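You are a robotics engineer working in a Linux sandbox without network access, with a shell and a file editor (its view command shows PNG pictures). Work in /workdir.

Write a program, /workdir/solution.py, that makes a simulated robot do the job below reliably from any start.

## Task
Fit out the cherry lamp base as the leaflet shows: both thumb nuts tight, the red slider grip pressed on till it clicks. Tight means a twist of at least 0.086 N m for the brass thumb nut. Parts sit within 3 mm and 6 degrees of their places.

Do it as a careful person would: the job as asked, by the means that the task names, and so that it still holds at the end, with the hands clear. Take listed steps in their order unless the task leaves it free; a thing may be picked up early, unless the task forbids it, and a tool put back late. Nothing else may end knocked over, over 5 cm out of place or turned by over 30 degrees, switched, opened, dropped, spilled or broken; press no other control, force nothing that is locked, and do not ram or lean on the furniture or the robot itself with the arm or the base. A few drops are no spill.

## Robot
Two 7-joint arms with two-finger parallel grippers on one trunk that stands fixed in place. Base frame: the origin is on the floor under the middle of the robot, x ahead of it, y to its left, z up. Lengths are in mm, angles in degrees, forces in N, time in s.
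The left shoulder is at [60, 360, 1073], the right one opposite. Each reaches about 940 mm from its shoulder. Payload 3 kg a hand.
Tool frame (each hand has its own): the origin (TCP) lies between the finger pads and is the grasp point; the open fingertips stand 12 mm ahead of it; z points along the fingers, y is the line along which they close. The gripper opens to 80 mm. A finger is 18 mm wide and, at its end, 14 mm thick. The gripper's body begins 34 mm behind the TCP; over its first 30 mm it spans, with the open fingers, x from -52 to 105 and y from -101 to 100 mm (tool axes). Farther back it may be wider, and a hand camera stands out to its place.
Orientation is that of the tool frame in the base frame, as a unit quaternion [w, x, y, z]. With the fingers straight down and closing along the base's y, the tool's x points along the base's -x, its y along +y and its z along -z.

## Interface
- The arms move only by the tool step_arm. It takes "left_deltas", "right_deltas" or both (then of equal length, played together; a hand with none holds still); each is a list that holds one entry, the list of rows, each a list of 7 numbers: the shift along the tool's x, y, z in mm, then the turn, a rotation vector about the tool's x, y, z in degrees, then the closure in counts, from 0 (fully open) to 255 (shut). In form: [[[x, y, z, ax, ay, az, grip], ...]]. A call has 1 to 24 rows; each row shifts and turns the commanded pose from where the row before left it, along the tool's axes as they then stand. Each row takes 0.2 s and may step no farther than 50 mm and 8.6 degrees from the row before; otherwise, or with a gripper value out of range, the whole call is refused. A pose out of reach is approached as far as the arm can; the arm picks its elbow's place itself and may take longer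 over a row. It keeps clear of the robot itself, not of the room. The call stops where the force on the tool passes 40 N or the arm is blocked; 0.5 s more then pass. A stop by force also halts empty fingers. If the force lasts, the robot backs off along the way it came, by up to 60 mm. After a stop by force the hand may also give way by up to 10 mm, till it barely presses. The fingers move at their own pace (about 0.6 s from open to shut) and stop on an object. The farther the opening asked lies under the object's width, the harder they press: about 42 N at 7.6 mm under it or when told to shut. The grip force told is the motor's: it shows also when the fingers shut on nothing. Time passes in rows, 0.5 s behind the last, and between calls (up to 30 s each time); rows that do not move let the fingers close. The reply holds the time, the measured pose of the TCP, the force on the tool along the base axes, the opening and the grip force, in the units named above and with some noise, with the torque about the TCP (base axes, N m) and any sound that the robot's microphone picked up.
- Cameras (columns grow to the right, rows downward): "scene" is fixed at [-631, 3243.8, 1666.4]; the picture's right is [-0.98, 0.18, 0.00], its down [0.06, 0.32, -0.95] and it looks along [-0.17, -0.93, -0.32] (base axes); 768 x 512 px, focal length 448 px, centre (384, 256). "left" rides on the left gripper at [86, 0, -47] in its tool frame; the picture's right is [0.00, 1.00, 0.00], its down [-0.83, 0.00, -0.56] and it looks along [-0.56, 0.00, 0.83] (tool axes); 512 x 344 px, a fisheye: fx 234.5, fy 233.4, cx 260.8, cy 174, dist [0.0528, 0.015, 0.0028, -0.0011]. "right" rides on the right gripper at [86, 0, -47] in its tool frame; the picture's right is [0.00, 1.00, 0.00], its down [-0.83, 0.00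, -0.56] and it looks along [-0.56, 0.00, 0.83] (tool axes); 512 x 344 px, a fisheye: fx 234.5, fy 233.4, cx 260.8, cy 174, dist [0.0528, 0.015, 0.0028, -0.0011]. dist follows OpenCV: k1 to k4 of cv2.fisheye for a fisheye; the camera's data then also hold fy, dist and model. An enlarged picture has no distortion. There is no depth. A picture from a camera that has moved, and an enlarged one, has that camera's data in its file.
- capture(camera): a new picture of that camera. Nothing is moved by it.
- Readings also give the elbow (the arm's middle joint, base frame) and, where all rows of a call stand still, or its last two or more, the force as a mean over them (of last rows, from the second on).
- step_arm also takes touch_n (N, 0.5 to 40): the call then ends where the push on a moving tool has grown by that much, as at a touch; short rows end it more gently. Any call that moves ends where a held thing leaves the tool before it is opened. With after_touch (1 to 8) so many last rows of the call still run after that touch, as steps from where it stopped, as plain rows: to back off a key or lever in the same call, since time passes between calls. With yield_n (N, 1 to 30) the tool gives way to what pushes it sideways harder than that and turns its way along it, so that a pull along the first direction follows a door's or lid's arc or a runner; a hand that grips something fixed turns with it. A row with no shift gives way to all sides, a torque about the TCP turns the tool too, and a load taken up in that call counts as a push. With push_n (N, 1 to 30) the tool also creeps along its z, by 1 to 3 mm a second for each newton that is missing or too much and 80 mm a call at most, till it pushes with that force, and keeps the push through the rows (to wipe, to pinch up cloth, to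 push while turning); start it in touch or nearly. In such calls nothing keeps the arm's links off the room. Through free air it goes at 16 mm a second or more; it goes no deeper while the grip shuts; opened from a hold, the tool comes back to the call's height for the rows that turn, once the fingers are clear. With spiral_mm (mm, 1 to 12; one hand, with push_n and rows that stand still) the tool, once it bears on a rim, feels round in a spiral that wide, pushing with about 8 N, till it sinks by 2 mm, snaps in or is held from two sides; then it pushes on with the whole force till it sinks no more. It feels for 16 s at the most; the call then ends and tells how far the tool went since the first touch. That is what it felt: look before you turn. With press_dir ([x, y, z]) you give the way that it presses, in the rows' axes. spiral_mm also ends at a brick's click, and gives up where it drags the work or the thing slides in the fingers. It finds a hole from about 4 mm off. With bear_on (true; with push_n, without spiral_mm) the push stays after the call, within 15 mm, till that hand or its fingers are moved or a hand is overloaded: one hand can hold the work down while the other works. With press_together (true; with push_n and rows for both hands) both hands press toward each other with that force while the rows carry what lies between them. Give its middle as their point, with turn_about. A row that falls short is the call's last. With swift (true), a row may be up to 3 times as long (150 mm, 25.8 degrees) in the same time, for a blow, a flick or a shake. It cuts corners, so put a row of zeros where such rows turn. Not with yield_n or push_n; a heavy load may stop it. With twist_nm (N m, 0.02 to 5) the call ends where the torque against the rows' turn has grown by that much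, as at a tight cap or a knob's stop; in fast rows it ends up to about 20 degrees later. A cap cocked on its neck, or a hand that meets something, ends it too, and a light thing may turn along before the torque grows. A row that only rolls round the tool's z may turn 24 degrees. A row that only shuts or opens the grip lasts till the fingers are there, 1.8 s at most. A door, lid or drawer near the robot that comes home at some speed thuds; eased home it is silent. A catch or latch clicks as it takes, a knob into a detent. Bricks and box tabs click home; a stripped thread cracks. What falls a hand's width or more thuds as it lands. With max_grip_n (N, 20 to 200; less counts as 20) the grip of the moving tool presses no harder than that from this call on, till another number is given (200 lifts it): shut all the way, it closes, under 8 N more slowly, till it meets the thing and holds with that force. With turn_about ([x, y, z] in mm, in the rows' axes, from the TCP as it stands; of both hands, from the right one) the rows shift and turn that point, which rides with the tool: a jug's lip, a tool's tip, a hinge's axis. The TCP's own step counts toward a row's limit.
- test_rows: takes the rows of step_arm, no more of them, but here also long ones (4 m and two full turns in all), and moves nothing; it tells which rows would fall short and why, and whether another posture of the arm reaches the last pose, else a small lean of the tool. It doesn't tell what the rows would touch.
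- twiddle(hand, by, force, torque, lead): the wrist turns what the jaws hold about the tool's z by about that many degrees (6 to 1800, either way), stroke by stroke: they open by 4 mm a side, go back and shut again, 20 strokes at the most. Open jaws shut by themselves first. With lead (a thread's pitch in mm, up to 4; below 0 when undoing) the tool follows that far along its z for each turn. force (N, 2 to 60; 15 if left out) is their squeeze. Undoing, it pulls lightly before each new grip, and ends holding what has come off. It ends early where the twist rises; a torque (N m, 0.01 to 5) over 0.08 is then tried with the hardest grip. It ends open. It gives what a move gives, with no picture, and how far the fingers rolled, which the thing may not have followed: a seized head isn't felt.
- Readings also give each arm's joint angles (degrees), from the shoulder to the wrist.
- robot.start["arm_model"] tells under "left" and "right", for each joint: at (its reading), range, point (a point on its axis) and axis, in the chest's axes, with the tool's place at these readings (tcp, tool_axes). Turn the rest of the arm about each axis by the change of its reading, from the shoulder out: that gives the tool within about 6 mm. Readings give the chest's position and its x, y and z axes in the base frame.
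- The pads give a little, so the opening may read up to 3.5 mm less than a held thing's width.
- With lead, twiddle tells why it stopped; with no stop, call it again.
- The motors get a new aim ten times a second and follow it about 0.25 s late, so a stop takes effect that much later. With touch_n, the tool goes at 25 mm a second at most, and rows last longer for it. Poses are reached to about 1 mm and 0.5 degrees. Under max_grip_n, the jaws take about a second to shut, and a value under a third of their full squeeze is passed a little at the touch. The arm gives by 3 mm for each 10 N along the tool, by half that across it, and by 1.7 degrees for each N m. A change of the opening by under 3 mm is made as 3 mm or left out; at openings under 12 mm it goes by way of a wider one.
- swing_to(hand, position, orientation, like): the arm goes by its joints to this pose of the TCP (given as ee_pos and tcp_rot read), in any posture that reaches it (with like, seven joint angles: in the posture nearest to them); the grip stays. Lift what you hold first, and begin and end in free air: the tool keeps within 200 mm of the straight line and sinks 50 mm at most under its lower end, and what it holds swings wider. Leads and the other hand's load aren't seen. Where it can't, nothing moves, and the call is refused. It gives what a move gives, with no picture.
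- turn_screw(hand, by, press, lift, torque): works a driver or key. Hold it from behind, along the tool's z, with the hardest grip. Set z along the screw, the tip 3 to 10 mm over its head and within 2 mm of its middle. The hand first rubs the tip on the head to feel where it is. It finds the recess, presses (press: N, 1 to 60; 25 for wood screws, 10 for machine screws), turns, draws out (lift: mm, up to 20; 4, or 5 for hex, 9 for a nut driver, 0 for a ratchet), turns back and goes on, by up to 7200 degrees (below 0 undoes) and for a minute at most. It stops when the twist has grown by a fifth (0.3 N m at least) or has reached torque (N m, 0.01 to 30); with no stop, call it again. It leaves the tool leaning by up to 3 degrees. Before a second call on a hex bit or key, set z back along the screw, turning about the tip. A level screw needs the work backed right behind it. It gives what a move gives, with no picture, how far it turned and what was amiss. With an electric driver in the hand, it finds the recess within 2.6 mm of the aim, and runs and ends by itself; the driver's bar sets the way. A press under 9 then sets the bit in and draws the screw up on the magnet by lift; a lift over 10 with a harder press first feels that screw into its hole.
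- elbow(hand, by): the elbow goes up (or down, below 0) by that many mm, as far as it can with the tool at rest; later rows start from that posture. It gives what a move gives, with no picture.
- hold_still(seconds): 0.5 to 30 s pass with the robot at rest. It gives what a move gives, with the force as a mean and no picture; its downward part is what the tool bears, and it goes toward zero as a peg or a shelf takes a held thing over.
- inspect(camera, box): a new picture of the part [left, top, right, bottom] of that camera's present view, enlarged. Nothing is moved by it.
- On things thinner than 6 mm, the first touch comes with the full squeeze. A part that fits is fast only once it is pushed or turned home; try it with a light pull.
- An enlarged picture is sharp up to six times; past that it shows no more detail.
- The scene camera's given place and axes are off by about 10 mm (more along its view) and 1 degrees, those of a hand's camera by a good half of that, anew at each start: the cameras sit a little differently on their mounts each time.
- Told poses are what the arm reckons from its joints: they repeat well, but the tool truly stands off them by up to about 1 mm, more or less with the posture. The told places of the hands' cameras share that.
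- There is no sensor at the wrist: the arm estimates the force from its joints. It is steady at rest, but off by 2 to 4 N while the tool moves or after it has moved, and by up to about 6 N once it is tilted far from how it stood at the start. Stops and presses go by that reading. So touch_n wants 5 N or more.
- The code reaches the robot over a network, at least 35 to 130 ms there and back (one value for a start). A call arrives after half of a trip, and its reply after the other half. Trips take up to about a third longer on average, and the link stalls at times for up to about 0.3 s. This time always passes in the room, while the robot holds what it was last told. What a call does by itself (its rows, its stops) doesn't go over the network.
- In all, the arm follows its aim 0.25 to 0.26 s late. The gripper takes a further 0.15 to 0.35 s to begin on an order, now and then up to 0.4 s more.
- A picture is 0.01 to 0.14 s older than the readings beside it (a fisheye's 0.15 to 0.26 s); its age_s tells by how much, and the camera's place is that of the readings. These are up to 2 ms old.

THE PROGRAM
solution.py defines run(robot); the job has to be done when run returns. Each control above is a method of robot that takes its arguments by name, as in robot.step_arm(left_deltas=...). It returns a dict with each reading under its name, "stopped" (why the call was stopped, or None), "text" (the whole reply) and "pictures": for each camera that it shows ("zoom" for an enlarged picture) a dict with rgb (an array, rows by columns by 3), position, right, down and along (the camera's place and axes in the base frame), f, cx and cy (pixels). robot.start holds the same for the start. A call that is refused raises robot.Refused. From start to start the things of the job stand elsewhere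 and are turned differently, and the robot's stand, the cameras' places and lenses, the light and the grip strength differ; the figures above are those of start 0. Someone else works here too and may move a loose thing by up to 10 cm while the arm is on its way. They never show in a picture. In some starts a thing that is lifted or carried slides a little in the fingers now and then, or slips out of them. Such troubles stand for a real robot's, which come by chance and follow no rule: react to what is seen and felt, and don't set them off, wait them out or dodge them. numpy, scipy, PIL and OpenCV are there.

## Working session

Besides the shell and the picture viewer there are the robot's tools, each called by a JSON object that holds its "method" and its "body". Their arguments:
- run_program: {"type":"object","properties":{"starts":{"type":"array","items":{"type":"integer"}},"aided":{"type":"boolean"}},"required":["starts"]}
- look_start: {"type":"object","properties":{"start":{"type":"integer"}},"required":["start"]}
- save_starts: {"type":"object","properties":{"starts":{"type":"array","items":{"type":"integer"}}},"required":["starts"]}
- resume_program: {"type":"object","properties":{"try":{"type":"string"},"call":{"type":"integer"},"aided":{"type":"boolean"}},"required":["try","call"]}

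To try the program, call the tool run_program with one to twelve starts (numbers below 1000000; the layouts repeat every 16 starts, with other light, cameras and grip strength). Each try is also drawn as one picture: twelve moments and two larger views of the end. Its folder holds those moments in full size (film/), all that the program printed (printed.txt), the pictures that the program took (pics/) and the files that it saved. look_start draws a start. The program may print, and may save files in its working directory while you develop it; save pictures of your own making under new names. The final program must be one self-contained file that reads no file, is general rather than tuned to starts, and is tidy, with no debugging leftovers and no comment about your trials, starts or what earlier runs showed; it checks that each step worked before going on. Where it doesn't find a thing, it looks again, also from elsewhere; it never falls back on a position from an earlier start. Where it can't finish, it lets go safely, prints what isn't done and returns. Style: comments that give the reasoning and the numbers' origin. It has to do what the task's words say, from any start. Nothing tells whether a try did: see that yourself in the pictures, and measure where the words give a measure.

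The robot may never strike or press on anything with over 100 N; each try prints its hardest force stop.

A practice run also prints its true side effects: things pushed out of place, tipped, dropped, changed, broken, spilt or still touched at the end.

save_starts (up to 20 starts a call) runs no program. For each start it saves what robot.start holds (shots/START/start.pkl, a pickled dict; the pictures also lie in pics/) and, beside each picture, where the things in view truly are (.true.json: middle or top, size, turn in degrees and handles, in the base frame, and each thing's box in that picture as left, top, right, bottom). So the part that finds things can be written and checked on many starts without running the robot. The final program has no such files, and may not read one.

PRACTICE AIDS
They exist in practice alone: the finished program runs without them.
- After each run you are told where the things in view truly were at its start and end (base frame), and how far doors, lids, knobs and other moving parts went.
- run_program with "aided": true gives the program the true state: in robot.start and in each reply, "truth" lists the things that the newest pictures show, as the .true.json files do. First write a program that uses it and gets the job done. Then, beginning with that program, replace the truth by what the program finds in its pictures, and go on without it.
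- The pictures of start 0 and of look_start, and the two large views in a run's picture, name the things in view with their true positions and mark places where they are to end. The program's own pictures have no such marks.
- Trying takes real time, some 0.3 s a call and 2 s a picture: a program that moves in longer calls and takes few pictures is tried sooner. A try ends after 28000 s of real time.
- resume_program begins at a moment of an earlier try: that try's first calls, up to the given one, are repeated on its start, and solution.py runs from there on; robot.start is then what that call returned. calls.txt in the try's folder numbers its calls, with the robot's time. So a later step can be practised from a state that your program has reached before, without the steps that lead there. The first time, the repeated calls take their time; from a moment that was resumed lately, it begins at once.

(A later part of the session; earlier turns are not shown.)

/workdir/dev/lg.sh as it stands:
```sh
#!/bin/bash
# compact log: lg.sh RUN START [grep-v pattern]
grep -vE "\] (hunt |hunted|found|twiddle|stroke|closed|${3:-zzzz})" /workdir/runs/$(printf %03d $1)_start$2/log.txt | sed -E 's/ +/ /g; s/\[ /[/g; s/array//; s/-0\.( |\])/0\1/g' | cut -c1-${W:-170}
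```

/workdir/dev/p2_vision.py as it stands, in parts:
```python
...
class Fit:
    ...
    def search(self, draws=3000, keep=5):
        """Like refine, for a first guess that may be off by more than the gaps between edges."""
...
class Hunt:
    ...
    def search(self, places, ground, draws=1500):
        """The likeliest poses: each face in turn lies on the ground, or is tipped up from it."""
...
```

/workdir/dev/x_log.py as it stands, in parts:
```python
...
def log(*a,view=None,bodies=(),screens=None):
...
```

```bash
cd /workdir/dev; W=200 ./lg.sh 37 4 | grep -n "" | sed -n '14,45p'; echo; W=200 ./lg.sh 37 8 | grep -n "" | grep -A28 -m1 "PRACTICE DROP dimmer insert"
```

```text
14:[186 c116] sight pocket liner 0.53 [0.25 -0.08 -0.28 0 0. 0.09] #10
15:[192 c121] down [0.2 0. -0.5] [-0.6, -0.7, 1.5]
16:[195 c124] load pocket liner 0.53 [0.58 -0.2 0.05 -0.04 0.03 -0.08] 41.9 #11
17:[200 c129] load pocket liner 0.53 [0.2 0.01 -0.1 -0.08 -0.04 -0.05] 41.9 #12
18:[200 c130] base 0.64 [0.02 0.08 0 0 0 0.01] #13
19:[214 c146] down [0.2 0.3 -0.2] [0.7, -1.0, 1.0]
20:[219 c151] check pocket liner 0.53 [0.32 -0.47 0. 0.03 0.04 0.1 ] True #14
21:[219 c151] checkpoint pocket liner
22:[219 c151] plan dimmer module right merit 11.0 w 24.1 cost 0.0 at [0. 0. 36.] leans 0 0 yaws -6 77 clear [12. 3.] elbow [0. 0.] to seat
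23:[225 c155] sight dimmer module 0.72 [0.49 -0.05 0.1 0. 0 0.09] #15
24:[231 c160] down [0 0 -0.8] [-0.9, -1.5, 0.7]
25:[233 c163] load dimmer module 0.62 [-0.09 -0.07 0.37 0.05 -0.29 -0.1 ] 24.4 #16
26:[239 c167] HEARD: thud
27:[239 c167] checkpoint TROUBLE PRACTICE DROP dimmer module
28:[254 c179] result dimmer module 0
29:[388 c273] result dimmer module 81 [898.79 -294.65 754.33 41.11 40.35 75.77] 53
30:[388 c273] checkpoint TROUBLE no hand has the room and the reach to take the dimmer module
31:[432 c286] result dimmer module 0
32:[563 c380] result dimmer module 106 [900.52 -304.37 753.04 40.85 38.21 78.85] 51
33:[563 c380] checkpoint TROUBLE no hand has the room and the reach to take the dimmer module
34:[606 c393] result dimmer module 0
35:[742 c487] result dimmer module 85 [898.86 -299.87 753.36 42.92 39.45 79.25] 53
36:[742 c487] plan dimmer module right merit -17.7 w 56.0 cost 1.7356554957709782 at [0 -20. 29.] leans 17 20 yaws -4 60 clear [0. 12.] elbow [0. 0.] to (([572., -349.]), 90)
37:[773 c491] sight dimmer module 0.29 [6. -3.71 0.08 0. 0 -1.74] #38
38:[790 c504] result dimmer module 0
39:[924 c598] result dimmer module 70 [891.21 -307.2 757.74 -44.48 32.4 -106.37] 47
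40:[924 c598] checkpoint TROUBLE no hand has the room and the reach to take the dimmer module
41:[967 c611] result dimmer module 0
42:[1100 c705] result dimmer module 38 [919.95 -292.43 786.06 -112.05 120.35 -21.75] 159
43:[1100 c705] checkpoint TROUBLE no hand has the room and the reach to take the dimmer module
44:[1143 c718] result dimmer module 0
45:[1278 c812] result dimmer module 83 [900.13 -288.98 753.36 43.06 39.57 79.07] 53

70:[799 c454] checkpoint TROUBLE PRACTICE DROP dimmer insert
71:[816 c466] result dimmer insert 191 [668.4 59.47 750.49 41.19 -174.98 -1.45] 179
72:[816 c466] plan dimmer insert left merit -5.0 w 34.4 cost 1.4000000000000001 at [4. 0. -9.] leans 33 48 yaws 26 -15 clear [5. 12.] elbow [0. 0.] to (([572., 42.]), 99)
73:[858 c473] sight dimmer insert 0.6 [-0.86 -1.11 0.26 0 0. 0.52] #60
74:[865 c478] down [0.1 0. 0.6] [1.2, -1.3, -0.2]
75:[868 c481] load dimmer insert 0.44 [0.09 0.03 0.37 -0.15 0.47 -0.14] 33.9 #61
76:[876 c487] load dimmer insert 0.53 [-0.02 -0.04 -0.11 0.05 0.05 -0.1 ] 33.9 #62
77:[884 c494] down [0.1 0.2 0.8] [2.2, -0.9, 1.9]
78:[914 c513] result dimmer insert 95 [535.72 51.39 750.31 178.67 -20.94 0.23] 180
79:[914 c513] plan dimmer insert left merit -4.8 w 34.4 cost 1.4000000000000001 at [4. 0. -9.] leans 33 48 yaws -13 -15 clear [5. 12.] elbow [-25. 0.] to (([572., 42.]), 99)
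80:[953 c518] sight dimmer insert 0.57 [-0.13 0.62 0.3 0. -0.01 0.44] #67
81:[959 c523] down [0.1 -0.4 0.1] [1.2, -1.0, -0.3]
82:[962 c526] load dimmer insert 0.6 [-0.08 0.16 0.15 0.12 0.23 -0.02] 33.9 #68
83:[975 c531] HEARD: thud
84:[975 c531] STOP: swing_to stopped (left hand): the held thing left the tool; the commanded pose is now the measured 
85:[975 c531] checkpoint TROUBLE the left arm was stopped on its way: stopped (left hand): the held thing left the tool; the commanded pose is now the measured one
86:[978 c532] HEARD: thud, thud
87:[1000 c547] result dimmer insert 0
88:[1098 c603] result dimmer insert 0
89:[1150 c618] result dimmer insert 0
90:[1201 c633] result dimmer insert 42 [908.83 50.19 756.45 -47.91 49.88 -78.94] 63
91:[1201 c633] plan dimmer insert left merit -7.1 w 66.8 cost 3.473644135332772 at [0. 25. -5.] leans 47 20 yaws 180 45 clear [12. 12.] elbow [0. 0.] to (([762., 63.]), 90)
92:[1235 c637] sight dimmer insert 0.28 [4.43 -6. 0.02 0. 0 -0.44] #85
93:[1260 c653] result dimmer insert 0
94:[1354 c707] result dimmer insert 0
95:[1405 c722] result dimmer insert 68 [830.19 -492.79 773.65 -107.24 -32.56 -22.42] 111
96:[1405 c722] plan dimmer insert right merit -2.6 w 66.8 cost 1.118033988749895 at [0. 13. 5.] leans 39 0 yaws -84 0 clear [8. 12.] elbow [-25. 0.] to (([622., -418.]), 90)
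97:[1454 c732] sight dimmer insert 0.14 [0.35 -0.2 0.05 0 0. 0.68] #98
98:[1482 c748] result dimmer insert 0
```

```bash
cd /workdir/dev; cat p2_vision.py
```

```text
# ------------------------------------------------------------------------------ pictures

BINS = 12       # edge directions that the coarse searches tell apart


class View:
    """A picture of a hand's camera. Its pose follows the arm's latest calibration."""

    def __init__(self, picture, arm, opening):
        self.data, self.arm, self.rgb = picture, arm, picture["rgb"]
        u, _, vt = np.linalg.svd(np.column_stack([picture[k] for k in ("right", "down", "along")]))
        self.told = frame(picture["position"], u @ vt)
        self.opening = opening
        # In the logarithm an edge is as strong in shadow as in light; 12 damps the darkest grain.
        self.log = cv2.GaussianBlur(np.log(self.rgb.astype(np.float32) + 12), (0, 0), 0.8)

    @property
    def pose(self):
        return self.told @ self.arm.camera_error

    @property
    def tool(self):
        return self.told @ inv(self.arm.camera_mount)

    def fingers(self):
        return Body(finger_shape(self.opening), self.tool)

    def pixels(self, seen):
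        """Column and row of points given in the camera's frame."""
        x, y, z = seen[..., 0], seen[..., 1], seen[..., 2]
        data = self.data
        if "dist" in data:
            radius = np.hypot(x, y) + 1e-9
            angle = np.arctan2(radius, z)
            scale = angle * np.polyval([*data["dist"][::-1], 1], angle ** 2) / radius
        else:
            scale = 1 / np.maximum(z, 1e-3)
        return np.stack([data["f"] * scale * x + data["cx"],
                         data.get("fy", data["f"]) * scale * y + data["cy"]], -1) - 0.5

    def project(self, points):
        return self.pixels(apply(inv(self.pose), points))

    def inside(self, pixels, border=3):
        size = np.array(self.rgb.shape[1::-1])
        return ((pixels > border) & (pixels < size - 1 - border)).all(-1)

    def sees(self, points, bodies):
        eye = self.pose[:3, 3]
        seen = self.inside(self.project(points)) & ~self.fingers().hides(points, eye, 0.7)
        for body in bodies:
            seen &= ~body.hides(points, eye)
        return seen

    def sample(self, image, pixels):
        table = pixels.reshape(-1, pixels.shape[-2], 2).astype(np.float32)
        values = cv2.remap(image, table, None, cv2.INTER_LINEAR, borderMode=cv2.BORDER_REPLICATE)
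        return values.reshape(*pixels.shape[:-1], -1)

    def colours(self, points, bodies):
        points = points[self.sees(points, bodies)]
        return self.sample(self.log, self.project(points)[None])[0] if len(points) else np.zeros((0, 3))

    def crossings(self, pieces, reach):
        """For each piece (in pixels): its normal, and the offset and weight of the edges across it."""
        along = pieces[:, -1] - pieces[:, 0]
        along /= norm(along, axis=1, keepdims=True) + 1e-9
        normal = np.c_[-along[:, 1], along[:, 0]]
        steps = np.arange(-max(reach, 10) - 2, max(reach, 10) + 3)
        profile = self.sample(self.log, pieces[:, :, None] + steps[:, None] * normal[:, None, None]).mean(1)
        slope = norm(profile[:, 2:] - profile[:, :-2], axis=-1) / 2
        before, here, after = slope[:, :-2], slope[:, 1:-1], slope[:, 2:]
        offset = steps[2:-2] + 0.5 * (before - after) / np.minimum(before - 2 * here + after, -1e-9)
        # An edge counts once it stands out of the grain around it, and no more for being harsh.
        grain = np.maximum(3.5 * np.percentile(slope, 35, axis=1, keepdims=True), 0.01)
        peak = (here >= before) & (here > after) & (abs(steps[2:-2]) <= reach)
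        return normal, np.where(peak, offset, 0), peak * here ** 2 / (here ** 2 + grain ** 2)


def edge_field(log, floor=0.02):
    """Sharp edges as vectors of doubled angle, about 1 long; soft shadows give next to nothing."""
    fine = log - cv2.GaussianBlur(log, (0, 0), 3)
    gx, gy = (cv2.Sobel(fine, cv2.CV_32F, *order, scale=1 / 8) for order in ((1, 0), (0, 1)))
    xx, yy, xy = (cv2.GaussianBlur(cv2.transform(p, np.ones((1, 3))), (0, 0), 0.7)
                  for p in (gx * gx, gy * gy, gx * gy))
    total = xx + yy
    level = total + floor ** 2 + 0.7 * cv2.GaussianBlur(total, (0, 0), 2.5)
    return np.dstack([xx - yy, 2 * xy]) / level[..., None] * 1.4


def direction_maps(field):
    angles = np.arange(BINS) * 2 * np.pi / BINS
    return [field[..., 0] * np.float32(np.cos(a)) + field[..., 1] * np.float32(np.sin(a)) for a in angles]


def direction_bin(along):
    return np.round((np.arctan2(along[..., 1], along[..., 0]) / np.pi + 0.5) * BINS).astype(int) % BINS


class Fit:
    """Moves one unknown pose, or a few, till the wire models lie on the pictures' edges.

    `free` pairs each body to be fitted with the spread of its pose (x, y, z and three turns,
    in its own axes). `others` only hide edges. With `camera`, the spread of the camera's
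    error, that is fitted too, and the fingers in `finger_views` serve as a known target.
    """

    def __init__(self, views, free, others=(), camera=None, finger_views=()):
        self.views, self.finger_views = list(views), list(finger_views)
        self.bodies = [body for body, _ in free]
        self.screens = self.bodies + list(others)
        self.arm = None if camera is None else (self.views + self.finger_views)[0].arm
        self.origins = [body.pose for body in self.bodies] + ([self.arm.camera_error] if self.arm else [])
        self.spread = np.array([spread for _, spread in free] + ([camera] if self.arm else []), float)
        self.state = np.zeros(self.spread.shape)      # in spreads, from the origins
        self.support = np.zeros(len(self.bodies) + 1)
        self.evidence = np.zeros(len(self.bodies) + 1)      # pieces borne out beyond chance

    def put(self, state):
        self.state = state
        poses = [origin @ nudge(six) for origin, six in zip(self.origins, state * self.spread)]
        for body, pose in zip(self.bodies, poses):
            body.pose = pose
        if self.arm:
            self.arm.camera_error = poses[-1]

    def visible(self):
        """Yields view, body's number (-1 for the fingers), body and its pieces that show."""
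        for view in self.views:
            for number, body in enumerate(self.bodies):
                pieces = body.edges(view.pose[:3, 3])
                pieces = pieces[view.sees(apply(body.pose, pieces[:, ::2]), self.screens).all(1)]
                if len(pieces):
                    yield view, number, body, pieces
        for view in self.finger_views:
            body = view.fingers()
            pieces = np.array(body.shape.pieces)
            pieces = pieces[view.inside(view.project(apply(body.pose, pieces))).all(1)]
            if len(pieces):
                yield view, -1, body, pieces

    def linear(self, view, number, body, points):
        """The points in the camera's frame, and how they move with each unknown."""
        to_camera = inv(view.pose) @ body.pose
        seen = apply(to_camera, points)
        rates = np.zeros((*self.spread.shape, *seen.shape))

        def twists(p):
            return np.array([np.broadcast_to(e, p.shape) for e in np.eye(3)]
                            + [np.radians(np.cross(e, p)) for e in np.eye(3)])
        if number >= 0:
            rates[number] = twists(points) @ to_camera[:3, :3].T
        if self.arm:
            rates[-1] = -twists(seen)
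        return seen, (rates * self.spread[..., None, None]).reshape(-1, *seen.shape)

    def step(self, reach):
        """One round: look `reach` pixels across each piece, then narrow in on the edges found."""
        rates, offsets, weights, owners = [], [], [], []
        for view, number, body, pieces in self.visible():
            normal, offset, weight = view.crossings(view.project(apply(body.pose, pieces)), reach)
            seen, moves = self.linear(view, number, body, pieces[:, 2])
            rates.append(((view.pixels(seen + 0.01 * moves) - view.pixels(seen)) * normal).sum(-1).T * 100)
            offsets.append(offset)
            weights.append(weight)
            owners += [number] * len(pieces)
        if not rates:
            self.support[:] = 0
            return
        rate, offset, weight = (np.concatenate(a) for a in (rates, offsets, weights))
        rows, change = np.arange(len(rate)), np.zeros(rate.shape[1])
        for width in np.geomspace(max(reach / 2.5, 1.3), max(reach / 6, 1.0), 6):
            likely = weight * np.exp(-0.5 * ((offset - (rate @ change)[:, None]) / width) ** 2)
            best = likely.argmax(1)
            # Neighbouring pieces share their errors, so each counts as good to two widths only.
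            trust = likely[rows, best] / (2 * width) ** 2
            change = np.linalg.solve(rate.T @ (trust[:, None] * rate) + np.eye(len(change)),
                                     rate.T @ (trust * offset[rows, best]) - self.state.ravel())
        self.put(self.state + change.reshape(self.state.shape))
        for number in range(-1, len(self.bodies)):
            mine = likely[rows, best][np.equal(owners, number)]
            self.support[number] = mine.sum() / (len(mine) + 2)
            self.evidence[number] = (mine - 0.25).sum()

    def refine(self, reach=8):
        """Returns the share of the first body's edges (else the fingers') that the pictures bear out."""
        while reach > 4:
            self.step(int(reach))
            reach *= 0.6
        self.step(4)
        self.step(3)
        return self.support[0]

    def search(self, draws=3000, keep=5):
        """Like refine, for a first guess that may be off by more than the gaps between edges."""
        random = np.random.default_rng(0)
        start = self.state
        trials = random.normal(size=(draws, self.state.size)) * random.uniform(0.2, 1.2, (draws, 1))
        looks, widest = [], 0
        for view, number, body, pieces in self.visible():
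            seen, moves = self.linear(view, number, body, pieces[:, 2])
            ends = view.project(apply(body.pose, pieces[:, ::4]))
            wander = norm(np.median(norm(view.pixels(seen + moves) - view.pixels(seen), axis=-1), axis=1))
            shrink = max(1.0, wander / 10)      # the search runs where a spread is 10 pixels at most
            small = cv2.resize(view.log, None, fx=1 / shrink, fy=1 / shrink, interpolation=cv2.INTER_AREA)
            maps = np.array([cv2.GaussianBlur(cv2.dilate(m, np.ones((3, 3))), (0, 0), 1)
                             for m in direction_maps(edge_field(small))])
            looks.append((view, seen, moves, direction_bin(ends[:, 1] - ends[:, 0]), maps, shrink))
            widest = max(widest, shrink)

        def score(trials):
            total = -0.1 * (trials ** 2).sum(1)
            for view, seen, moves, bins, maps, shrink in looks:
                cells = ((view.pixels(seen + np.tensordot(trials, moves, 1)) + 0.5) / shrink).astype(int)
                total += maps[bins, cells[..., 1].clip(0, maps.shape[1] - 1),
                              cells[..., 0].clip(0, maps.shape[2] - 1)].sum(1)
            return total
        leaders = trials[np.argsort(-score(trials))[:keep * 4]]
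        for size in (0.3, 0.2, 0.1, 0.05):
            near = leaders[:, None] + size * random.normal(size=(len(leaders), 60, leaders.shape[1]))
            near[:, 0] = leaders
            scores = score(near.reshape(-1, leaders.shape[1])).reshape(len(leaders), -1)
            leaders = near[np.arange(len(leaders)), scores.argmax(1)]
        results = []
        for trial in [0 * leaders[0], *leaders[np.argsort(-scores.max(1))[:keep]]]:
            self.put(start + trial.reshape(start.shape))
            support = self.refine(max(6, 2.5 * widest))
            results.append((support - 0.003 * (self.state ** 2).sum(), self.state))
        self.put(max(results, key=lambda result: result[0])[1])
        return self.refine(4)


class Plan:
    """A level grid on which pictures are laid at any height, as if seen from straight above."""

    COARSE = 8      # the projection is worked out for every eighth cell and interpolated

    def __init__(self, pose, x_range, y_range, cell):
        self.cell = cell
        self.pose = pose @ frame((x_range[0], y_range[0], 0))
        self.size = tuple(int((b - a) / cell / self.COARSE + 1) * self.COARSE for a, b in (x_range, y_range))
        self.cache = {}

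    def place(self, column, row, z):
        return apply(self.pose, np.stack(np.broadcast_arrays(column * self.cell, row * self.cell, z), -1))

    def lay(self, view, z, screens=()):
        """The picture's logarithm on the grid at height z, and where it is valid."""
        column, row = np.meshgrid(*(np.arange(0, n, self.COARSE) + (self.COARSE - 1) / 2 for n in self.size))
        points = self.place(column, row, z)
        pixels = view.project(points)
        valid = view.inside(pixels, 8) & ~view.fingers().hides(points, view.pose[:3, 3], 4)
        for body in screens:
            valid &= ~body.hides(points, view.pose[:3, 3])
        table = cv2.resize(pixels.clip(-999, 1999).astype(np.float32), self.size)
        return (cv2.remap(view.log, table, None, cv2.INTER_LINEAR, borderMode=cv2.BORDER_REPLICATE),
                cv2.resize(valid.astype(np.float32), self.size) > 0.9)

    def maps(self, views, z, screens):
        """Edges at height z, averaged over the views: those of other heights don't line up."""
        if z not in self.cache:
            total, count = np.zeros((*self.size[::-1], 2), np.float32), np.full(self.size[::-1], 0.3, np.float32)
            for view in views:
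                image, valid = self.lay(view, z, screens)
                if valid.any():
                    x, y, w, h = cv2.boundingRect(valid.astype(np.uint8))
                    part = np.s_[y:y + h, x:x + w]
                    total[part] += edge_field(image[part]) * valid[part][..., None]
                    count += valid
            self.cache[z] = cv2.GaussianBlur(total / count[..., None], (0, 0), 0.8)
        return direction_maps(self.cache[z])

    def matches(self, views, shape, z, yaws, count, screens=()):
        """The likeliest poses of a shape that stands level with its origin at height z."""
        pieces = np.array(shape.pieces)
        pieces = pieces[(np.ptp(pieces[..., 2], axis=1) < 0.1)
                        & ~shape.hides(pieces[:, 2], np.array([0, 0, 1e4]))]
        levels = np.round((pieces[:, 2, 2] + z) / 2).astype(int) * 2
        pad = int(norm(pieces[:, 2, :2], axis=1).max() / self.cell) + 2
        maps = {level: [cv2.copyMakeBorder(m, *[pad] * 4, cv2.BORDER_CONSTANT)
                        for m in self.maps(views, level, screens)] for level in set(levels)}
        width, height = self.size
        best, best_yaw = np.full((height, width), -1, np.float32), np.zeros((height, width), np.float32)
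        for yaw in yaws:
            turned = pieces @ turn((0, 0, yaw)).T
            cells = np.round(turned[:, 2, :2] / self.cell).astype(int) + pad
            score = np.zeros_like(best)
            for (x, y), way, level in zip(cells, direction_bin(turned[:, -1] - turned[:, 0]), levels):
                score += maps[level][way][y:y + height, x:x + width]
            best_yaw[score > best] = yaw
            best = np.maximum(best, score)
        found = []
        for _ in range(count):
            row, column = np.unravel_index(best.argmax(), best.shape)
            pose = self.pose @ flat(column * self.cell, row * self.cell, z, best_yaw[row, column])
            found.append((float(best[row, column]) / len(pieces), pose))
            cv2.circle(best, (int(column), int(row)), max(4, pad // 3), -1, -1)
        return found


class Hunt:
    """Finds a shape that may lie any way up, from the edges that the known bodies don't account for."""

    FACES = ((0, 0, 0),) * 4 + ((90, 0, 0), (-90, 0, 0), (0, 90, 0), (0, -90, 0), (180, 0, 0), (180, 0, 0))

    def __init__(self, views, shape, known):
        self.shape, self.looks = shape, []
        self.points = np.array(shape.pieces)[:, 2]
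        self.middle = (self.points.min(0) + self.points.max(0)) / 2
        self.random = np.random.default_rng(0)
        for view in views:
            unknown = np.ones(view.log.shape[:2], np.float32)
            for body in known:
                pieces = apply(body.pose, body.edges(view.pose[:3, 3]))
                if not len(pieces):
                    continue
                ends = view.project(pieces[view.sees(pieces[:, ::2], known).all(1)][:, ::4])
                cv2.polylines(unknown, list((1.22 * ends - 0.22 * ends[:, ::-1]).round().astype(np.int32)), False, 0, 4)
            small, unknown = (cv2.resize(image, None, fx=0.5, fy=0.5, interpolation=cv2.INTER_AREA)
                              for image in (view.log, unknown))
            maps = np.array([cv2.GaussianBlur(cv2.dilate(m, np.ones((3, 3))), (0, 0), 1.2)
                             for m in direction_maps(edge_field(small) * unknown[..., None])])
            self.looks.append((view, np.pad(maps, ((0, 0), (1, 1), (1, 1)))))

    def scores(self, axes, places):
        """How well the shape, turned to `axes`, meets the edges with its middle at each of the places."""
        total = np.zeros(len(places))
        for view, maps in self.looks:
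            eye = (view.pose[:3, 3] - places.mean(0)) @ axes + self.middle
            pieces = self.shape.edges(eye)
            pieces = pieces[~self.shape.hides(pieces[:, 2], eye)]
            pieces = (pieces[np.linspace(0, len(pieces) - 1, 32).astype(int)] - self.middle) @ axes.T
            ends = view.project(pieces[:, ::4] + places.mean(0))
            seen = apply(inv(view.pose), places)[:, None] + pieces[:, 2] @ view.pose[:3, :3]
            cells = (view.pixels(seen.astype(np.float32)) / 2 + 1.25).astype(int)
            total += maps[direction_bin(ends[:, 1] - ends[:, 0]), cells[..., 1].clip(0, maps.shape[1] - 1),
                          cells[..., 0].clip(0, maps.shape[2] - 1)].mean(1)
        return total / len(self.looks)

    def best(self, axes, places):
        scores = self.scores(axes, places)
        return scores.max(), axes, places[scores.argmax()]

    def search(self, places, ground, draws=1500):
        """The likeliest poses: each face in turn lies on the ground, or is tipped up from it."""
        random, leaders = self.random, []
        for draw in range(draws):
            tipped = random.normal(size=3) * (1, 1, 0) * random.choice((0, 10, 20))
            axes = turn(tipped) @ turn((0, 0, random.uniform(0, 360))) @ turn(self.FACES[draw % len(self.FACES)])
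            points = (self.points[::len(self.points) // 60 + 1] - self.middle) @ axes.T
            rest = (ground(places[:, None] + points) - points[:, 2]).max(1)
            leaders.append(self.best(axes, np.c_[places[:, :2], rest]))
        around = np.array(list(product((-1, 0, 1), repeat=3)))
        for keep, size in ((120, 3.0), (60, 2.0), (30, 1.5), (20, 1.0), (12, 0.7)):
            leaders = sorted(leaders, key=lambda leader: -leader[0])[:keep]
            for i in list(range(keep)) * 12:
                _, axes, place = leaders[i]
                trial = self.best(turn(random.normal(size=3) * 2 * size) @ axes, place + size * around)
                leaders[i] = max(leaders[i], trial, key=lambda leader: leader[0])
        return [frame(place - axes @ self.middle, axes) for _, axes, place in leaders]

    def turned_over(self, pose):
        """The pose, and those in which the shape is turned over on the spot."""
        return [pose @ frame(self.middle, turn(face)) @ frame(-self.middle) for face in set(self.FACES)]


def stereo(first, second):
    """Points on the things that two pictures, taken a step apart, both show."""
    focal, width, height = 260.0, 720, 420
    step = second.pose[:3, 3] - first.pose[:3, 3]
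    across = step / norm(step)
    down = np.cross(first.pose[:3, 2], across)
    down /= norm(down)
    axes = np.column_stack([across, down, np.cross(across, down)])
    column, row = np.meshgrid(np.arange(width) - width / 2, np.arange(height) - height / 2)
    rays = np.dstack([column / focal, row / focal, 1 + 0 * row]) @ axes.T
    images, valid = [], []
    for view in (first, second):
        eye = view.pose[:3, 3]
        far = eye + 500 * cv2.resize(rays, None, fx=1 / 4, fy=1 / 4)
        pixels = view.project(far)
        fine = view.log - cv2.GaussianBlur(view.log, (0, 0), 4)     # drops the arm's moving shadow
        fine += 1.5 * (fine - fine.mean(2, keepdims=True))          # some things differ in hue only
        image = cv2.remap(fine, cv2.resize(pixels.astype(np.float32), (width, height)), None, cv2.INTER_LINEAR)
        shows = view.inside(pixels, 6) & ~view.fingers().hides(far, eye, 5)
        valid.append(cv2.resize(shows.astype(np.float32), (width, height)) > 0.99)
        images.append((128 + 100 * np.tanh(image * valid[-1][..., None] / 0.15)).astype(np.uint8))
    matcher = cv2.StereoSGBM_create(minDisparity=16, numDisparities=96, blockSize=5, P1=600, P2=3600,
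                                    disp12MaxDiff=1, preFilterCap=40, uniquenessRatio=15,
                                    speckleWindowSize=30, speckleRange=1, mode=cv2.STEREO_SGBM_MODE_HH)
    shift = matcher.compute(*images).astype(np.float32) / 16
    # Only where both pictures show the same edge across the step is the depth really measured.
    table = np.dstack([column + width / 2 - shift, row + height / 2]).astype(np.float32)
    a, b = (cv2.Sobel(image, cv2.CV_32F, 1, 0) for image in images)
    b = cv2.remap(b, table, None, cv2.INTER_LINEAR)
    ab, aa, bb = (cv2.GaussianBlur(p.sum(2), (0, 0), 1.5) for p in (a * b, a * a, b * b))
    good = (shift > 17) & valid[0] & (2 * ab > 0.8 * (aa + bb + 2 * np.median(aa[valid[0]])))
    good &= cv2.remap(valid[1].astype(np.uint8), table, None, cv2.INTER_NEAREST) > 0
    return first.pose[:3, 3] + rays[good] * (focal * norm(step) / shift[good, None])
```

```bash
cd /workdir/runs; cat > /tmp/hs.py <<'E'
import re,glob
for f in sorted(glob.glob('/workdir/runs/03[67]_start*/log.txt')):
    L=open(f).read().split('\n'); print(f)
    hs=[]
    for i,l in enumerate(L):
        m=re.search(r'\] hunt (\w+ \w+) (-?[\d.]+) (-?\d+) .* (True|False)$',l)
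        if m: hs.append((float(m[2]),int(m[3]),m[4]=='True'))
        m=re.search(r'\] result (\w+ \w+) (\d+) \[(.*)\] (\d+)',l)
        if 'result' in l:
            if m:
                b=max([h for h in hs if h[2]],key=lambda h:h[1])
                nxt=[x for x in L[i+1:i+12] if 'sight' in x or 'TROUBLE' in x][:1]
                print('  ',m[1],b[:2],[round(float(v)) for v in m[3].split()[:3]],m[4],'->',re.sub(r'\[.*?\]','',nxt[0])[:50] if nxt else '')
            hs=[]
E
python /tmp/hs.py
```

```text
/workdir/runs/036_start0/log.txt
/workdir/runs/036_start1/log.txt
/workdir/runs/036_start4/log.txt
/workdir/runs/037_start1/log.txt
   pocket liner (0.67, 159) [650, -129, 740] 0 ->  sight pocket liner 0.52  #7
   dimmer module (0.73, 265) [814, 44, 740] 0 ->  sight dimmer module 0.56  #18
   dimmer insert (0.81, 161) [724, -128, 786] 0 ->  sight dimmer insert 0.66  #32
   switch plate (0.59, 385) [746, -171, 797] 15 ->  sight switch plate 0.59  #46
   thumb nut (0.62, 54) [651, -280, 740] 0 ->  sight thumb nut 0.74  #61
   thumb nut (0.66, 62) [696, -430, 740] 0 ->  sight thumb nut 0.68  #74
   thumb nut (0.52, 40) [700, -148, 748] 80 ->  sight thumb nut 0.34  #87
   thumb nut (0.51, 34) [695, -155, 748] 74 ->  sight thumb nut 0.25  #92
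   thumb nut (0.41, 35) [696, -155, 748] 76 ->  sight thumb nut 0.36  #97
   thumb nut (0.59, 51) [632, -76, 748] 88 ->  sight thumb nut 0.6  #104
   thumb nut (0.65, 62) [584, -97, 740] 0 ->  sight thumb nut 0.74  #111
   thumb nut (0.53, 43) [594, -94, 748] 88 ->  sight thumb nut 0.66  #117
   thumb nut (0.66, 63) [584, -98, 740] 0 ->  sight thumb nut 0.72  #124
   thumb nut (0.55, 46) [656, -273, 748] 84 ->  sight thumb nut 0.47  #130
   thumb nut (0.56, 46) [652, -270, 748] 89 ->  sight thumb nut 0.75  #136
   thumb nut (0.67, 65) [657, -377, 740] 0 ->  sight thumb nut 0.7  #143
   slider grip (0.56, 65) [649, -177, 747] 90 ->  sight slider grip 0.8  #154
   slider grip (0.69, 85) [597, -195, 746] 89 ->  sight slider grip 0.58  #161
   slider grip (0.7, 96) [603, -207, 748] 94 ->  sight slider grip 0.36  #168
   slider grip (0.62, 82) [572, -166, 753] 179 ->  sight slider grip 0.58  #175
   slider grip (0.59, 66) [562, -168, 754] 89 ->  sight slider grip 0.47  #182
   slider grip (0.67, 94) [575, -167, 753] 179 ->  sight slider grip 0.57  #189
   slider grip (0.63, 73) [571, -167, 754] 90 ->  sight slider grip 0.6  #196
   slider grip (0.73, 76) [574, -166, 740] 0 ->  sight slider grip 0.72  #203
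   slider grip (0.69, 69) [645, -315, 740] 0 ->  sight slider grip 0.69  #213
   slider grip (0.58, 53) [755, -181, 797] 0 ->  sight slider grip 0.63  #219
   pierced dome (0.51, 80) [650, -274, 740] 0 ->  sight pierced dome 0.53  #231
   pierced dome (0.7, 78) [649, -187, 778] 178 ->  sight pierced dome 0.51  #237
   pierced dome (0.57, 78) [574, -169, 764] 90 ->  sight pierced dome 0.54  #244
   pierced dome (0.5, 77) [565, -167, 740] 0 ->  sight pierced dome 0.53  #251
/workdir/runs/037_start4/log.txt
   pocket liner (0.63, 151) [719, -126, 787] 0 ->  sight pocket liner 0.53  #10
   dimmer module (0.47, 82) [899, -295, 754] 53 ->  checkpoint TROUBLE no hand has the room and the r
   dimmer module (0.52, 106) [901, -304, 753] 51 ->  checkpoint TROUBLE no hand has the room and the r
   dimmer module (0.49, 85) [899, -300, 753] 53 ->  sight dimmer module 0.29  #38
   dimmer module (0.43, 75) [891, -307, 758] 47 ->  checkpoint TROUBLE no hand has the room and the r
   dimmer module (0.42, 38) [920, -292, 786] 159 ->  checkpoint TROUBLE no hand has the room and the r
   dimmer module (0.47, 83) [900, -289, 753] 53 ->  checkpoint TROUBLE no hand has the room and the r
   dimmer module (0.48, 85) [895, -317, 754] 53 ->  sight dimmer module 0.3  #67
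   dimmer module (0.54, 138) [942, -295, 769] 127 ->  checkpoint TROUBLE no hand has the room and the r
   dimmer module (0.47, 90) [898, -312, 757] 52 ->  checkpoint TROUBLE no hand has the room and the r
   dimmer module (0.44, 106) [942, -294, 769] 124 ->  checkpoint TROUBLE no hand has the room and the r
   dimmer module (0.44, 137) [942, -295, 769] 128 ->  checkpoint TROUBLE no hand has the room and the r
   dimmer module (0.46, 78) [897, -323, 755] 53 ->  sight dimmer module 0.3  #107
   dimmer module (0.44, 79) [888, -316, 753] 47 ->  sight dimmer module 0.16  #115
   dimmer module (0.46, 86) [893, -293, 759] 49 ->  checkpoint TROUBLE no hand has the room and the r
   dimmer module (0.4, 62) [932, -305, 784] 132 ->  checkpoint TROUBLE no hand has the room and the r
/workdir/runs/037_start8/log.txt
   pocket liner (0.55, 79) [817, 75, 767] 178 ->  sight pocket liner 0.59  #14
   pocket liner (0.65, 107) [683, -9, 767] 180 ->  sight pocket liner 0.69  #21
   pocket liner (0.67, 138) [573, -27, 762] 90 ->  sight pocket liner 0.52  #28
   pocket liner (0.65, 160) [572, -26, 740] 0 ->  sight pocket liner 0.61  #35
   dimmer module (0.7, 234) [745, -48, 754] 29 ->  sight dimmer module 0.65  #46
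   dimmer insert (0.72, 191) [668, 59, 750] 179 ->  sight dimmer insert 0.6  #60
   dimmer insert (0.48, 95) [536, 51, 750] 180 ->  sight dimmer insert 0.57  #67
   dimmer insert (0.4, 42) [909, 50, 756] 63 ->  sight dimmer insert 0.28  #85
   dimmer insert (0.46, 68) [830, -493, 774] 111 ->  sight dimmer insert 0.14  #98
   dimmer insert (0.41, 53) [532, -142, 758] 90 ->  sight dimmer insert 0.24  #119
   dimmer insert (0.41, 53) [923, -38, 785] 132 ->  checkpoint TROUBLE no hand has the room and the r
   dimmer insert (0.41, 48) [915, -56, 765] 105 ->  checkpoint TROUBLE no hand has the room and the r
   dimmer insert (0.42, 51) [913, -74, 767] 106 ->  sight dimmer insert 0.27  #192
   dimmer insert (0.42, 45) [918, -211, 766] 118 ->  checkpoint TROUBLE no hand has the room and the r
   dimmer insert (0.42, 59) [523, -132, 760] 131 ->  sight dimmer insert 0.23  #245
   dimmer insert (0.4, 56) [514, -54, 758] 85 ->  sight dimmer insert 0.27  #266
   dimmer insert (0.43, 49) [921, -223, 773] 118 ->  checkpoint TROUBLE no hand has the room and the r
   dimmer insert (0.42, 49) [918, -248, 774] 118 ->  checkpoint TROUBLE no hand has the room and the r
   dimmer insert (0.41, 47) [923, -216, 772] 127 ->  checkpoint TROUBLE no hand has the room and the r
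   dimmer insert (0.5, 81) [520, -348, 758] 67 ->  checkpoint TROUBLE the left arm has no clear way 
```

```bash
cd /workdir/dev; sed -n 1,135p p1_shapes.py; cat sub.py
```

```text
"""Fit out the cherry lamp base in the leaflet's order.

Liner into the pocket, dimmer module on the studs, insert over the module, switch plate,
two thumb nuts, slider grip, dome on the post.

Everything is found by laying wire models of the parts over the hand cameras' pictures:
sharp edges survive the arms' deep shadows and the colour casts, which brightness does not.
Lengths are in mm, angles in degrees, poses are 4 x 4 matrices in the base frame.
"""
from collections import namedtuple
from itertools import product

import cv2
import numpy as np
from scipy import ndimage
from scipy.spatial import cKDTree
from scipy.spatial.transform import Rotation

inv = np.linalg.inv
norm = np.linalg.norm


class Trouble(Exception):
    """A step did not work; the text says what was seen or felt."""


class Refusal(Trouble):
    """The robot refused a call; nothing has moved."""


# ------------------------------------------------------------------------------ poses

def turn(vector):
    return cv2.Rodrigues(np.radians(np.asarray(vector, float)))[0]


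def turn_vector(matrix):
    return Rotation.from_matrix(matrix).as_rotvec(degrees=True)


def frame(place=(0, 0, 0), axes=np.eye(3)):
    pose = np.eye(4)
    pose[:3, :3], pose[:3, 3] = axes, place
    return pose


def flat(x, y, z, yaw=0.0):
    return frame((x, y, z), turn((0, 0, yaw)))


def nudge(six):
    """The pose given by a shift and a rotation vector."""
    return frame(six[:3], turn(six[3:]))


def apply(pose, points):
    return np.asarray(points, float) @ pose[:3, :3].T + pose[:3, 3]


def raised(pose, by):
    return frame((0, 0, by)) @ pose


def upright(poses):
    """Frames with the same origins and y axes, turned about y till z is as near vertical as can be."""
    across = poses[..., :3, 1]
    level = np.cross(across, (0, 0, 1)) + 1e-9
    level /= norm(level, axis=-1, keepdims=True)
    result = np.array(poses)
    result[..., :3, 0], result[..., :3, 2] = level, np.cross(level, across)
    return result


def backed(hands, by):
    """Hands drawn upward, square to the line of their pads, so that the fingers graze nothing between them."""
    result = np.array(hands)
    result[..., :3, 3] += by * upright(hands)[..., :3, 2]
    return result


def yaw_of(pose):
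    return np.degrees(np.arctan2(pose[1, 0] - pose[0, 1], pose[0, 0] + pose[1, 1]))


def tilt_of(pose):
    return np.degrees(np.arccos(np.clip(pose[..., 2, 2], -1, 1)))


def wrap(angle, period=360.0):
    return (angle + period / 2) % period - period / 2


def hand_down(place, yaw=0.0, lean=0.0):
    """Fingers down, the camera looking toward `yaw`, the fingers swung that way by `lean`."""
    return frame(place, turn((0, 0, yaw)) @ turn((0, -lean, 0)) @ np.diag([-1.0, 1, -1]))


# ------------------------------------------------------------------------------ wire models

class Shape:
    """Short pieces of edge, five points each, and the solids that can hide them."""

    ALONG = np.linspace(0.15, 0.85, 5)

    def __init__(self):
        self.pieces, self.boxes, self.cylinders = [], [], []
        self.slopes = []        # points of upper faces that the solids only roughly follow

    def line(self, start, end, step=6.0):
        start, end = np.array(start, float), np.array(end, float)
        count = max(1, round(norm(end - start) / step))
        share = (np.arange(count)[:, None] + self.ALONG) / count
        self.pieces += list(start + share[..., None] * (end - start))

    def outline(self, hx, hy, z, step=6.0):
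        corners = [(-hx, -hy, z), (hx, -hy, z), (hx, hy, z), (-hx, hy, z)]
        for i in range(4):
            self.line(corners[i - 1], corners[i], step)

    def uprights(self, hx, hy, low, high, step=6.0):
        for x in (-hx, hx):
            for y in (-hy, hy):
                self.line((x, y, low), (x, y, high), step)

    def ring(self, radius, z, count, x=0.0, y=0.0):
        angle = (np.arange(count)[:, None] + self.ALONG) / count * 2 * np.pi
        self.pieces += list(np.stack(
            [x + radius * np.cos(angle), y + radius * np.sin(angle), z + 0 * angle], -1))

    def solid(self, low, high):
        self.boxes.append(np.sort([low, high], axis=0).astype(float))

    def block(self, hx, hy, low, high, step=6.0):
        self.outline(hx, hy, low, step)
        self.outline(hx, hy, high, step)
def sub(f,a,b,c=1):
    s=open(f).read(); assert a in s,(f,a); open(f,'w').write(s.replace(a,b,c))
def between(f,a,b,new):
    s=open(f).read(); i=s.index(a); j=s.index(b,i+1) if b else len(s); open(f,'w').write(s[:i]+new+s[j:])
```

```bash
cd /workdir/dev; sed -n 135,378p p1_shapes.py
```

```text
        self.outline(hx, hy, high, step)
        self.uprights(hx, hy, low, high, step)
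        self.solid((-hx, -hy, low), (hx, hy, high))

    def walls(self, hx, hy, inner_x, inner_y, low, high):
        for side in (-1, 1):
            self.solid((side * inner_x, -hy, low), (side * hx, hy, high))
            self.solid((-hx, side * inner_y, low), (hx, side * hy, high))

    def cylinder(self, radius, low, high, side_pieces, x=0.0, y=0.0):
        self.cylinders.append((x, y, radius, low, high, side_pieces))

    def add(self, other, place):
        self.pieces += [piece + place for piece in other.pieces]
        self.boxes += [box + place for box in other.boxes]
        for x, y, radius, low, high, count in other.cylinders:
            self.cylinder(radius, low + place[2], high + place[2], count, x + place[0], y + place[1])

    def edges(self, eye):
        """All pieces, with the cylinders' flanks as they appear from `eye`."""
        pieces = list(self.pieces)
        for x, y, radius, low, high, count in self.cylinders:
            toward = np.arctan2(eye[1] - y, eye[0] - x)
            aside = np.arccos(min(radius / np.hypot(eye[0] - x, eye[1] - y), 1))
            z = low + (high - low) * (np.arange(count)[:, None] + self.ALONG) / max(count, 1)
            for angle in (toward - aside, toward + aside):
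                pieces += list(np.stack([x + radius * np.cos(angle) + 0 * z,
                                         y + radius * np.sin(angle) + 0 * z, z], -1))
        return np.reshape(pieces, (-1, len(self.ALONG), 3))

    def hides(self, points, eye, grow=-0.35):
        """Which points a solid screens from `eye`; shrunk a little, it spares its own edges."""
        ray = eye - points
        ray = np.where(abs(ray) < 1e-6, 1e-6, ray)
        hidden = np.zeros(points.shape[:-1], bool)
        for low, high in self.boxes:
            a, b = (low - grow - points) / ray, (high + grow - points) / ray
            hidden |= np.minimum(a, b).max(-1).clip(0) < np.maximum(a, b).min(-1).clip(None, 1)
        for x, y, radius, low, high, _ in self.cylinders:
            off = points[..., :2] - (x, y)
            square, mixed = (ray[..., :2] ** 2).sum(-1), (off * ray[..., :2]).sum(-1)
            root = np.sqrt((mixed ** 2 - square * ((off ** 2).sum(-1) - (radius + grow) ** 2)).clip(0))
            a, b = (low - grow - points[..., 2]) / ray[..., 2], (high + grow - points[..., 2]) / ray[..., 2]
            enter = np.maximum((-mixed - root) / square, np.minimum(a, b)).clip(0)
            hidden |= enter < np.minimum((root - mixed) / square, np.maximum(a, b)).clip(None, 1)
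        return hidden

    def tops(self, step=5.0):
        """Points on the upper faces of the solids, for keeping the hand clear of them."""
        points = list(self.slopes)
        for low, high in self.boxes:
            xs, ys = (np.linspace(low[i], high[i], int((high[i] - low[i]) / step) + 2) for i in (0, 1))
            points += [(x, y, high[2]) for x in xs for y in ys]
        for x, y, radius, _, high, _ in self.cylinders:
            points += [(x + r * np.cos(a), y + r * np.sin(a), high)
                       for r in (radius / 2, radius) for a in np.arange(0, 2 * np.pi, min(step / r, 1))]
        return np.array(points)


# The sizes below are those of the kit, measured by triangulation to about 0.2 mm.
# A part's origin is the middle of its underside.
BENCH_Z = 740.3
MAT_HALF = (190.0, 292.5)
BENCH_FRONT, BENCH_END = -210.0, -337.5     # from the mat's middle; a wall abuts that end
BASE_HEIGHT = 45.3
STUD_X, STUD_TOP = 46.1, 12.0
POST_Y, POST_TOP = 76.1, 44.4
PLATE_STEPS = ((63.9, 39.6, 1.9), (60.6, 36.5, 3.8), (57.2, 33.3, 5.7), (53.9, 30.1, 7.5))
PLATE_REST = 11.8                           # the plate waits on a block of this height


def bench_shape():
    """The grey mat and the bench's corner; x points away from the bench's front."""
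    shape = Shape()
    shape.outline(*MAT_HALF, 0, 25)
    shape.line((BENCH_FRONT, BENCH_END, 0), (BENCH_FRONT, 400, 0), 25)
    shape.line((BENCH_FRONT, BENCH_END, 0), (250, BENCH_END, 0), 25)
    return shape


def base_shape():
    """Origin in the middle of the pocket's mouth, x along the studs, y toward the post."""
    shape = Shape()
    pocket_x, pocket_y, front, back = 34.25, 22.2, -53.8, 106.1
    profile = ((85, 0), (100, -6), (120, -19), (139.7, -37))
    shape.outline(pocket_x, pocket_y, -29.5)
    shape.uprights(pocket_x, pocket_y, -29.5, 0)
    for side in (-1, 1):
        shape.line((-pocket_x, side * pocket_y, 0), (pocket_x, side * pocket_y, 0))
        shape.line((side * 56.4, -12, 0), (side * 56.4, 12, 0))
        for other in (-1, 1):
            shape.line((side * pocket_x, other * 12, 0), (side * pocket_x, other * pocket_y, 0))
            shape.line((side * pocket_x, other * 12, 0), (side * 56.4, other * 12, 0))
        shape.cylinder(2.05, -1.5, STUD_TOP, 3, side * STUD_X)
        shape.ring(1.75, STUD_TOP, 6, side * STUD_X)
        shape.line((side * 139.7, front, -37), (side * 139.7, back, -37), 16)
        shape.solid((side * pocket_x, front, -BASE_HEIGHT), (side * 92, back, -1.5))
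        for x, z in profile[1:]:
            shape.solid((side * 85, front, -BASE_HEIGHT), (side * x, back, z))
        for x in np.arange(85, 140, 1.4):
            z = np.interp(x, *np.transpose(profile))
            shape.slopes += [(side * x, y, z) for y in np.arange(front, back, 1.4)]
    for y, pocket_side in ((front, -pocket_y), (back, pocket_y)):
        shape.line((-82, y, 0), (82, y, 0), 10)
        shape.line((-139, y, -BASE_HEIGHT), (139, y, -BASE_HEIGHT), 20)
        shape.solid((-85, y, -BASE_HEIGHT), (85, pocket_side, 0))
    shape.cylinder(4.9, 0, POST_TOP, 6, 0, POST_Y)
    shape.ring(4.4, POST_TOP, 10, 0, POST_Y)
    shape.ring(4.9, 0, 10, 0, POST_Y)
    return shape


def liner_shape():
    shape = Shape()
    for hx, hy, z in ((33.5, 21.3, 0), (33.5, 21.3, 26.5), (30.5, 18.6, 26.5)):
        shape.outline(hx, hy, z)
    shape.uprights(33.4, 21.2, 0, 26.5)
    shape.walls(33.5, 21.3, 30.5, 18.6, 0, 26.5)
    shape.solid((-33.5, -21.3, 0), (33.5, 21.3, 2))
    return shape


def module_shape():
    shape = Shape()
    shape.block(28.1, 16.1, 0, 19.5)            # housing
    shape.block(28.0, 12.06, 21.8, 30.8)        # head
    shape.block(1.9, 4.0, 30.8, 39.4, 4)        # slider stem
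    shape.outline(14.1, 1.3, 30.8)              # its track
    shape.outline(55.0, 10.8, 21.8)             # yoke
    shape.solid((-55, -10.8, 20.3), (55, 10.8, 21.8))
    for side in (-1, 1):
        shape.ring(2.87, 21.8, 8, side * STUD_X)
    return shape


def stem_shape():
    """What shows of the slider's stem through the insert, in the lamp base's frame."""
    shape = Shape()
    shape.outline(1.9, 4.0, 17.6, 2)
    shape.uprights(1.9, 4.0, 11, 17.6, 2)
    shape.solid((-1.9, -4.0, 9), (1.9, 4.0, 17.6))
    return shape


def insert_shape():
    shape = Shape()
    for hx, hy, z in ((33.4, 17.2, 0), (33.4, 17.2, 9.9), (29.3, 13.3, 0)):     # it is hollow underneath
        shape.outline(hx, hy, z)
    shape.uprights(33.4, 17.2, 0, 9.9)
    for z in (8.8, 9.9):
        shape.outline(14.0, 4.8, z, 4)
    shape.walls(33.4, 17.2, 29.3, 13.3, 0, 9.9)
    shape.solid((-33.4, -17.2, 8.8), (33.4, 17.2, 9.9))
    return shape


def plate_shape():
    shape = Shape()
    for hx, hy, z in PLATE_STEPS:
        shape.outline(hx, hy, z, 8)
        shape.walls(hx, hy, 34.2, 18.05, 0, z)
    shape.outline(34.2, 18.05, 7.5, 4)
    shape.outline(34.2, 18.05, 0)
    for side, z in product((-1, 1), (0, 7.5)):
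        shape.ring(2.84, z, 10, side * STUD_X)
    return shape


def nut_shape():
    shape = Shape()
    shape.cylinder(7.9, 0, 10.7, 3)
    for radius, z, count in ((7.8, 0, 14), (2.33, 0, 10), (7.25, 10.7, 14), (2.33, 10.7, 10)):
        shape.ring(radius, z, count)
    return shape


def grip_shape():
    shape = Shape()
    shape.block(5.95, 13.35, 0, 12.7, 4)
    shape.outline(2.6, 4.7, 0, 2)       # the socket for the stem
    return shape


def dome_shape():
    shape = Shape()
    shape.cylinder(23.6, 0, 22.5, 4)
    for radius, z in ((19, 29), (13, 33.5), (8.1, 37)):
        shape.cylinder(radius, 22.5, z, 0)
    for radius, z, count in ((23.6, 0, 24), (23.95, 22.5, 24), (8.1, 34.7, 10), (8.1, 37, 14), (5.76, 37, 14)):
        shape.ring(radius, z, count)
    return shape


def finger_shape(opening):
    """Both fingers in the tool frame, with the edges that face the hand's camera."""
    shape = Shape()
    for side in (-1, 1):
        def at(x, outward, z):
            return x, side * (opening / 2 + outward), z
        shape.line(at(9, 9.4, -6), at(9, 9.4, 8), 3)            # black pad against grey finger
        shape.line(at(9, 14.2, -6), at(9, 14.2, 8), 3)          # finger's back
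        shape.line(at(9, 2, 8.75), at(9, 13, 8.75), 3)          # tip
        shape.line(at(-9, 1, -5.95), at(-9, 8, -5.95), 2.5)     # pad's far upper edge
        shape.line(at(-9, 0.33, -5.5), at(-9, 0.33, -0.5), 2.5)
        shape.solid(at(-9, 0, -6), at(9, 14.2, 9.5))
        shape.solid(at(-10, 7, -16), at(10, 21, -6))
        shape.solid(at(-11, 12, -36), at(11, 27, -16))
    return shape


class Body:
    """A wire model at a pose."""

    def __init__(self, shape, pose=None):
        self.shape, self.pose = shape, pose

    def hides(self, points, eye, grow=-0.35):
        back = inv(self.pose)
        return self.shape.hides(apply(back, points), apply(back, eye), grow)

    def edges(self, eye):
        return self.shape.edges(apply(inv(self.pose), eye))

    def tops(self, step=1.4):
        return apply(self.pose, self.shape.tops(step))

    def outline(self, margin):
        """Points of its edges, moved outward by `margin`."""
        points = apply(self.pose, np.array(self.shape.pieces)[:, 2])
        return np.concatenate([points + step for step in margin * np.r_[np.eye(3)[:2], -np.eye(3)[:2]]])


class Pivoted:
    """A body whose pose is that of another frame, in which the wire model stands at `inner`."""

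    def __init__(self, shape, pose, inner):
        self.shape, self.pose, self.inner = shape, pose, inner

    def hides(self, points, eye, grow=-0.35):
        return Body(self.shape, self.pose @ self.inner).hides(points, eye, grow)

    def edges(self, eye):
        return apply(self.inner, Body(self.shape, self.pose @ self.inner).edges(eye))
```

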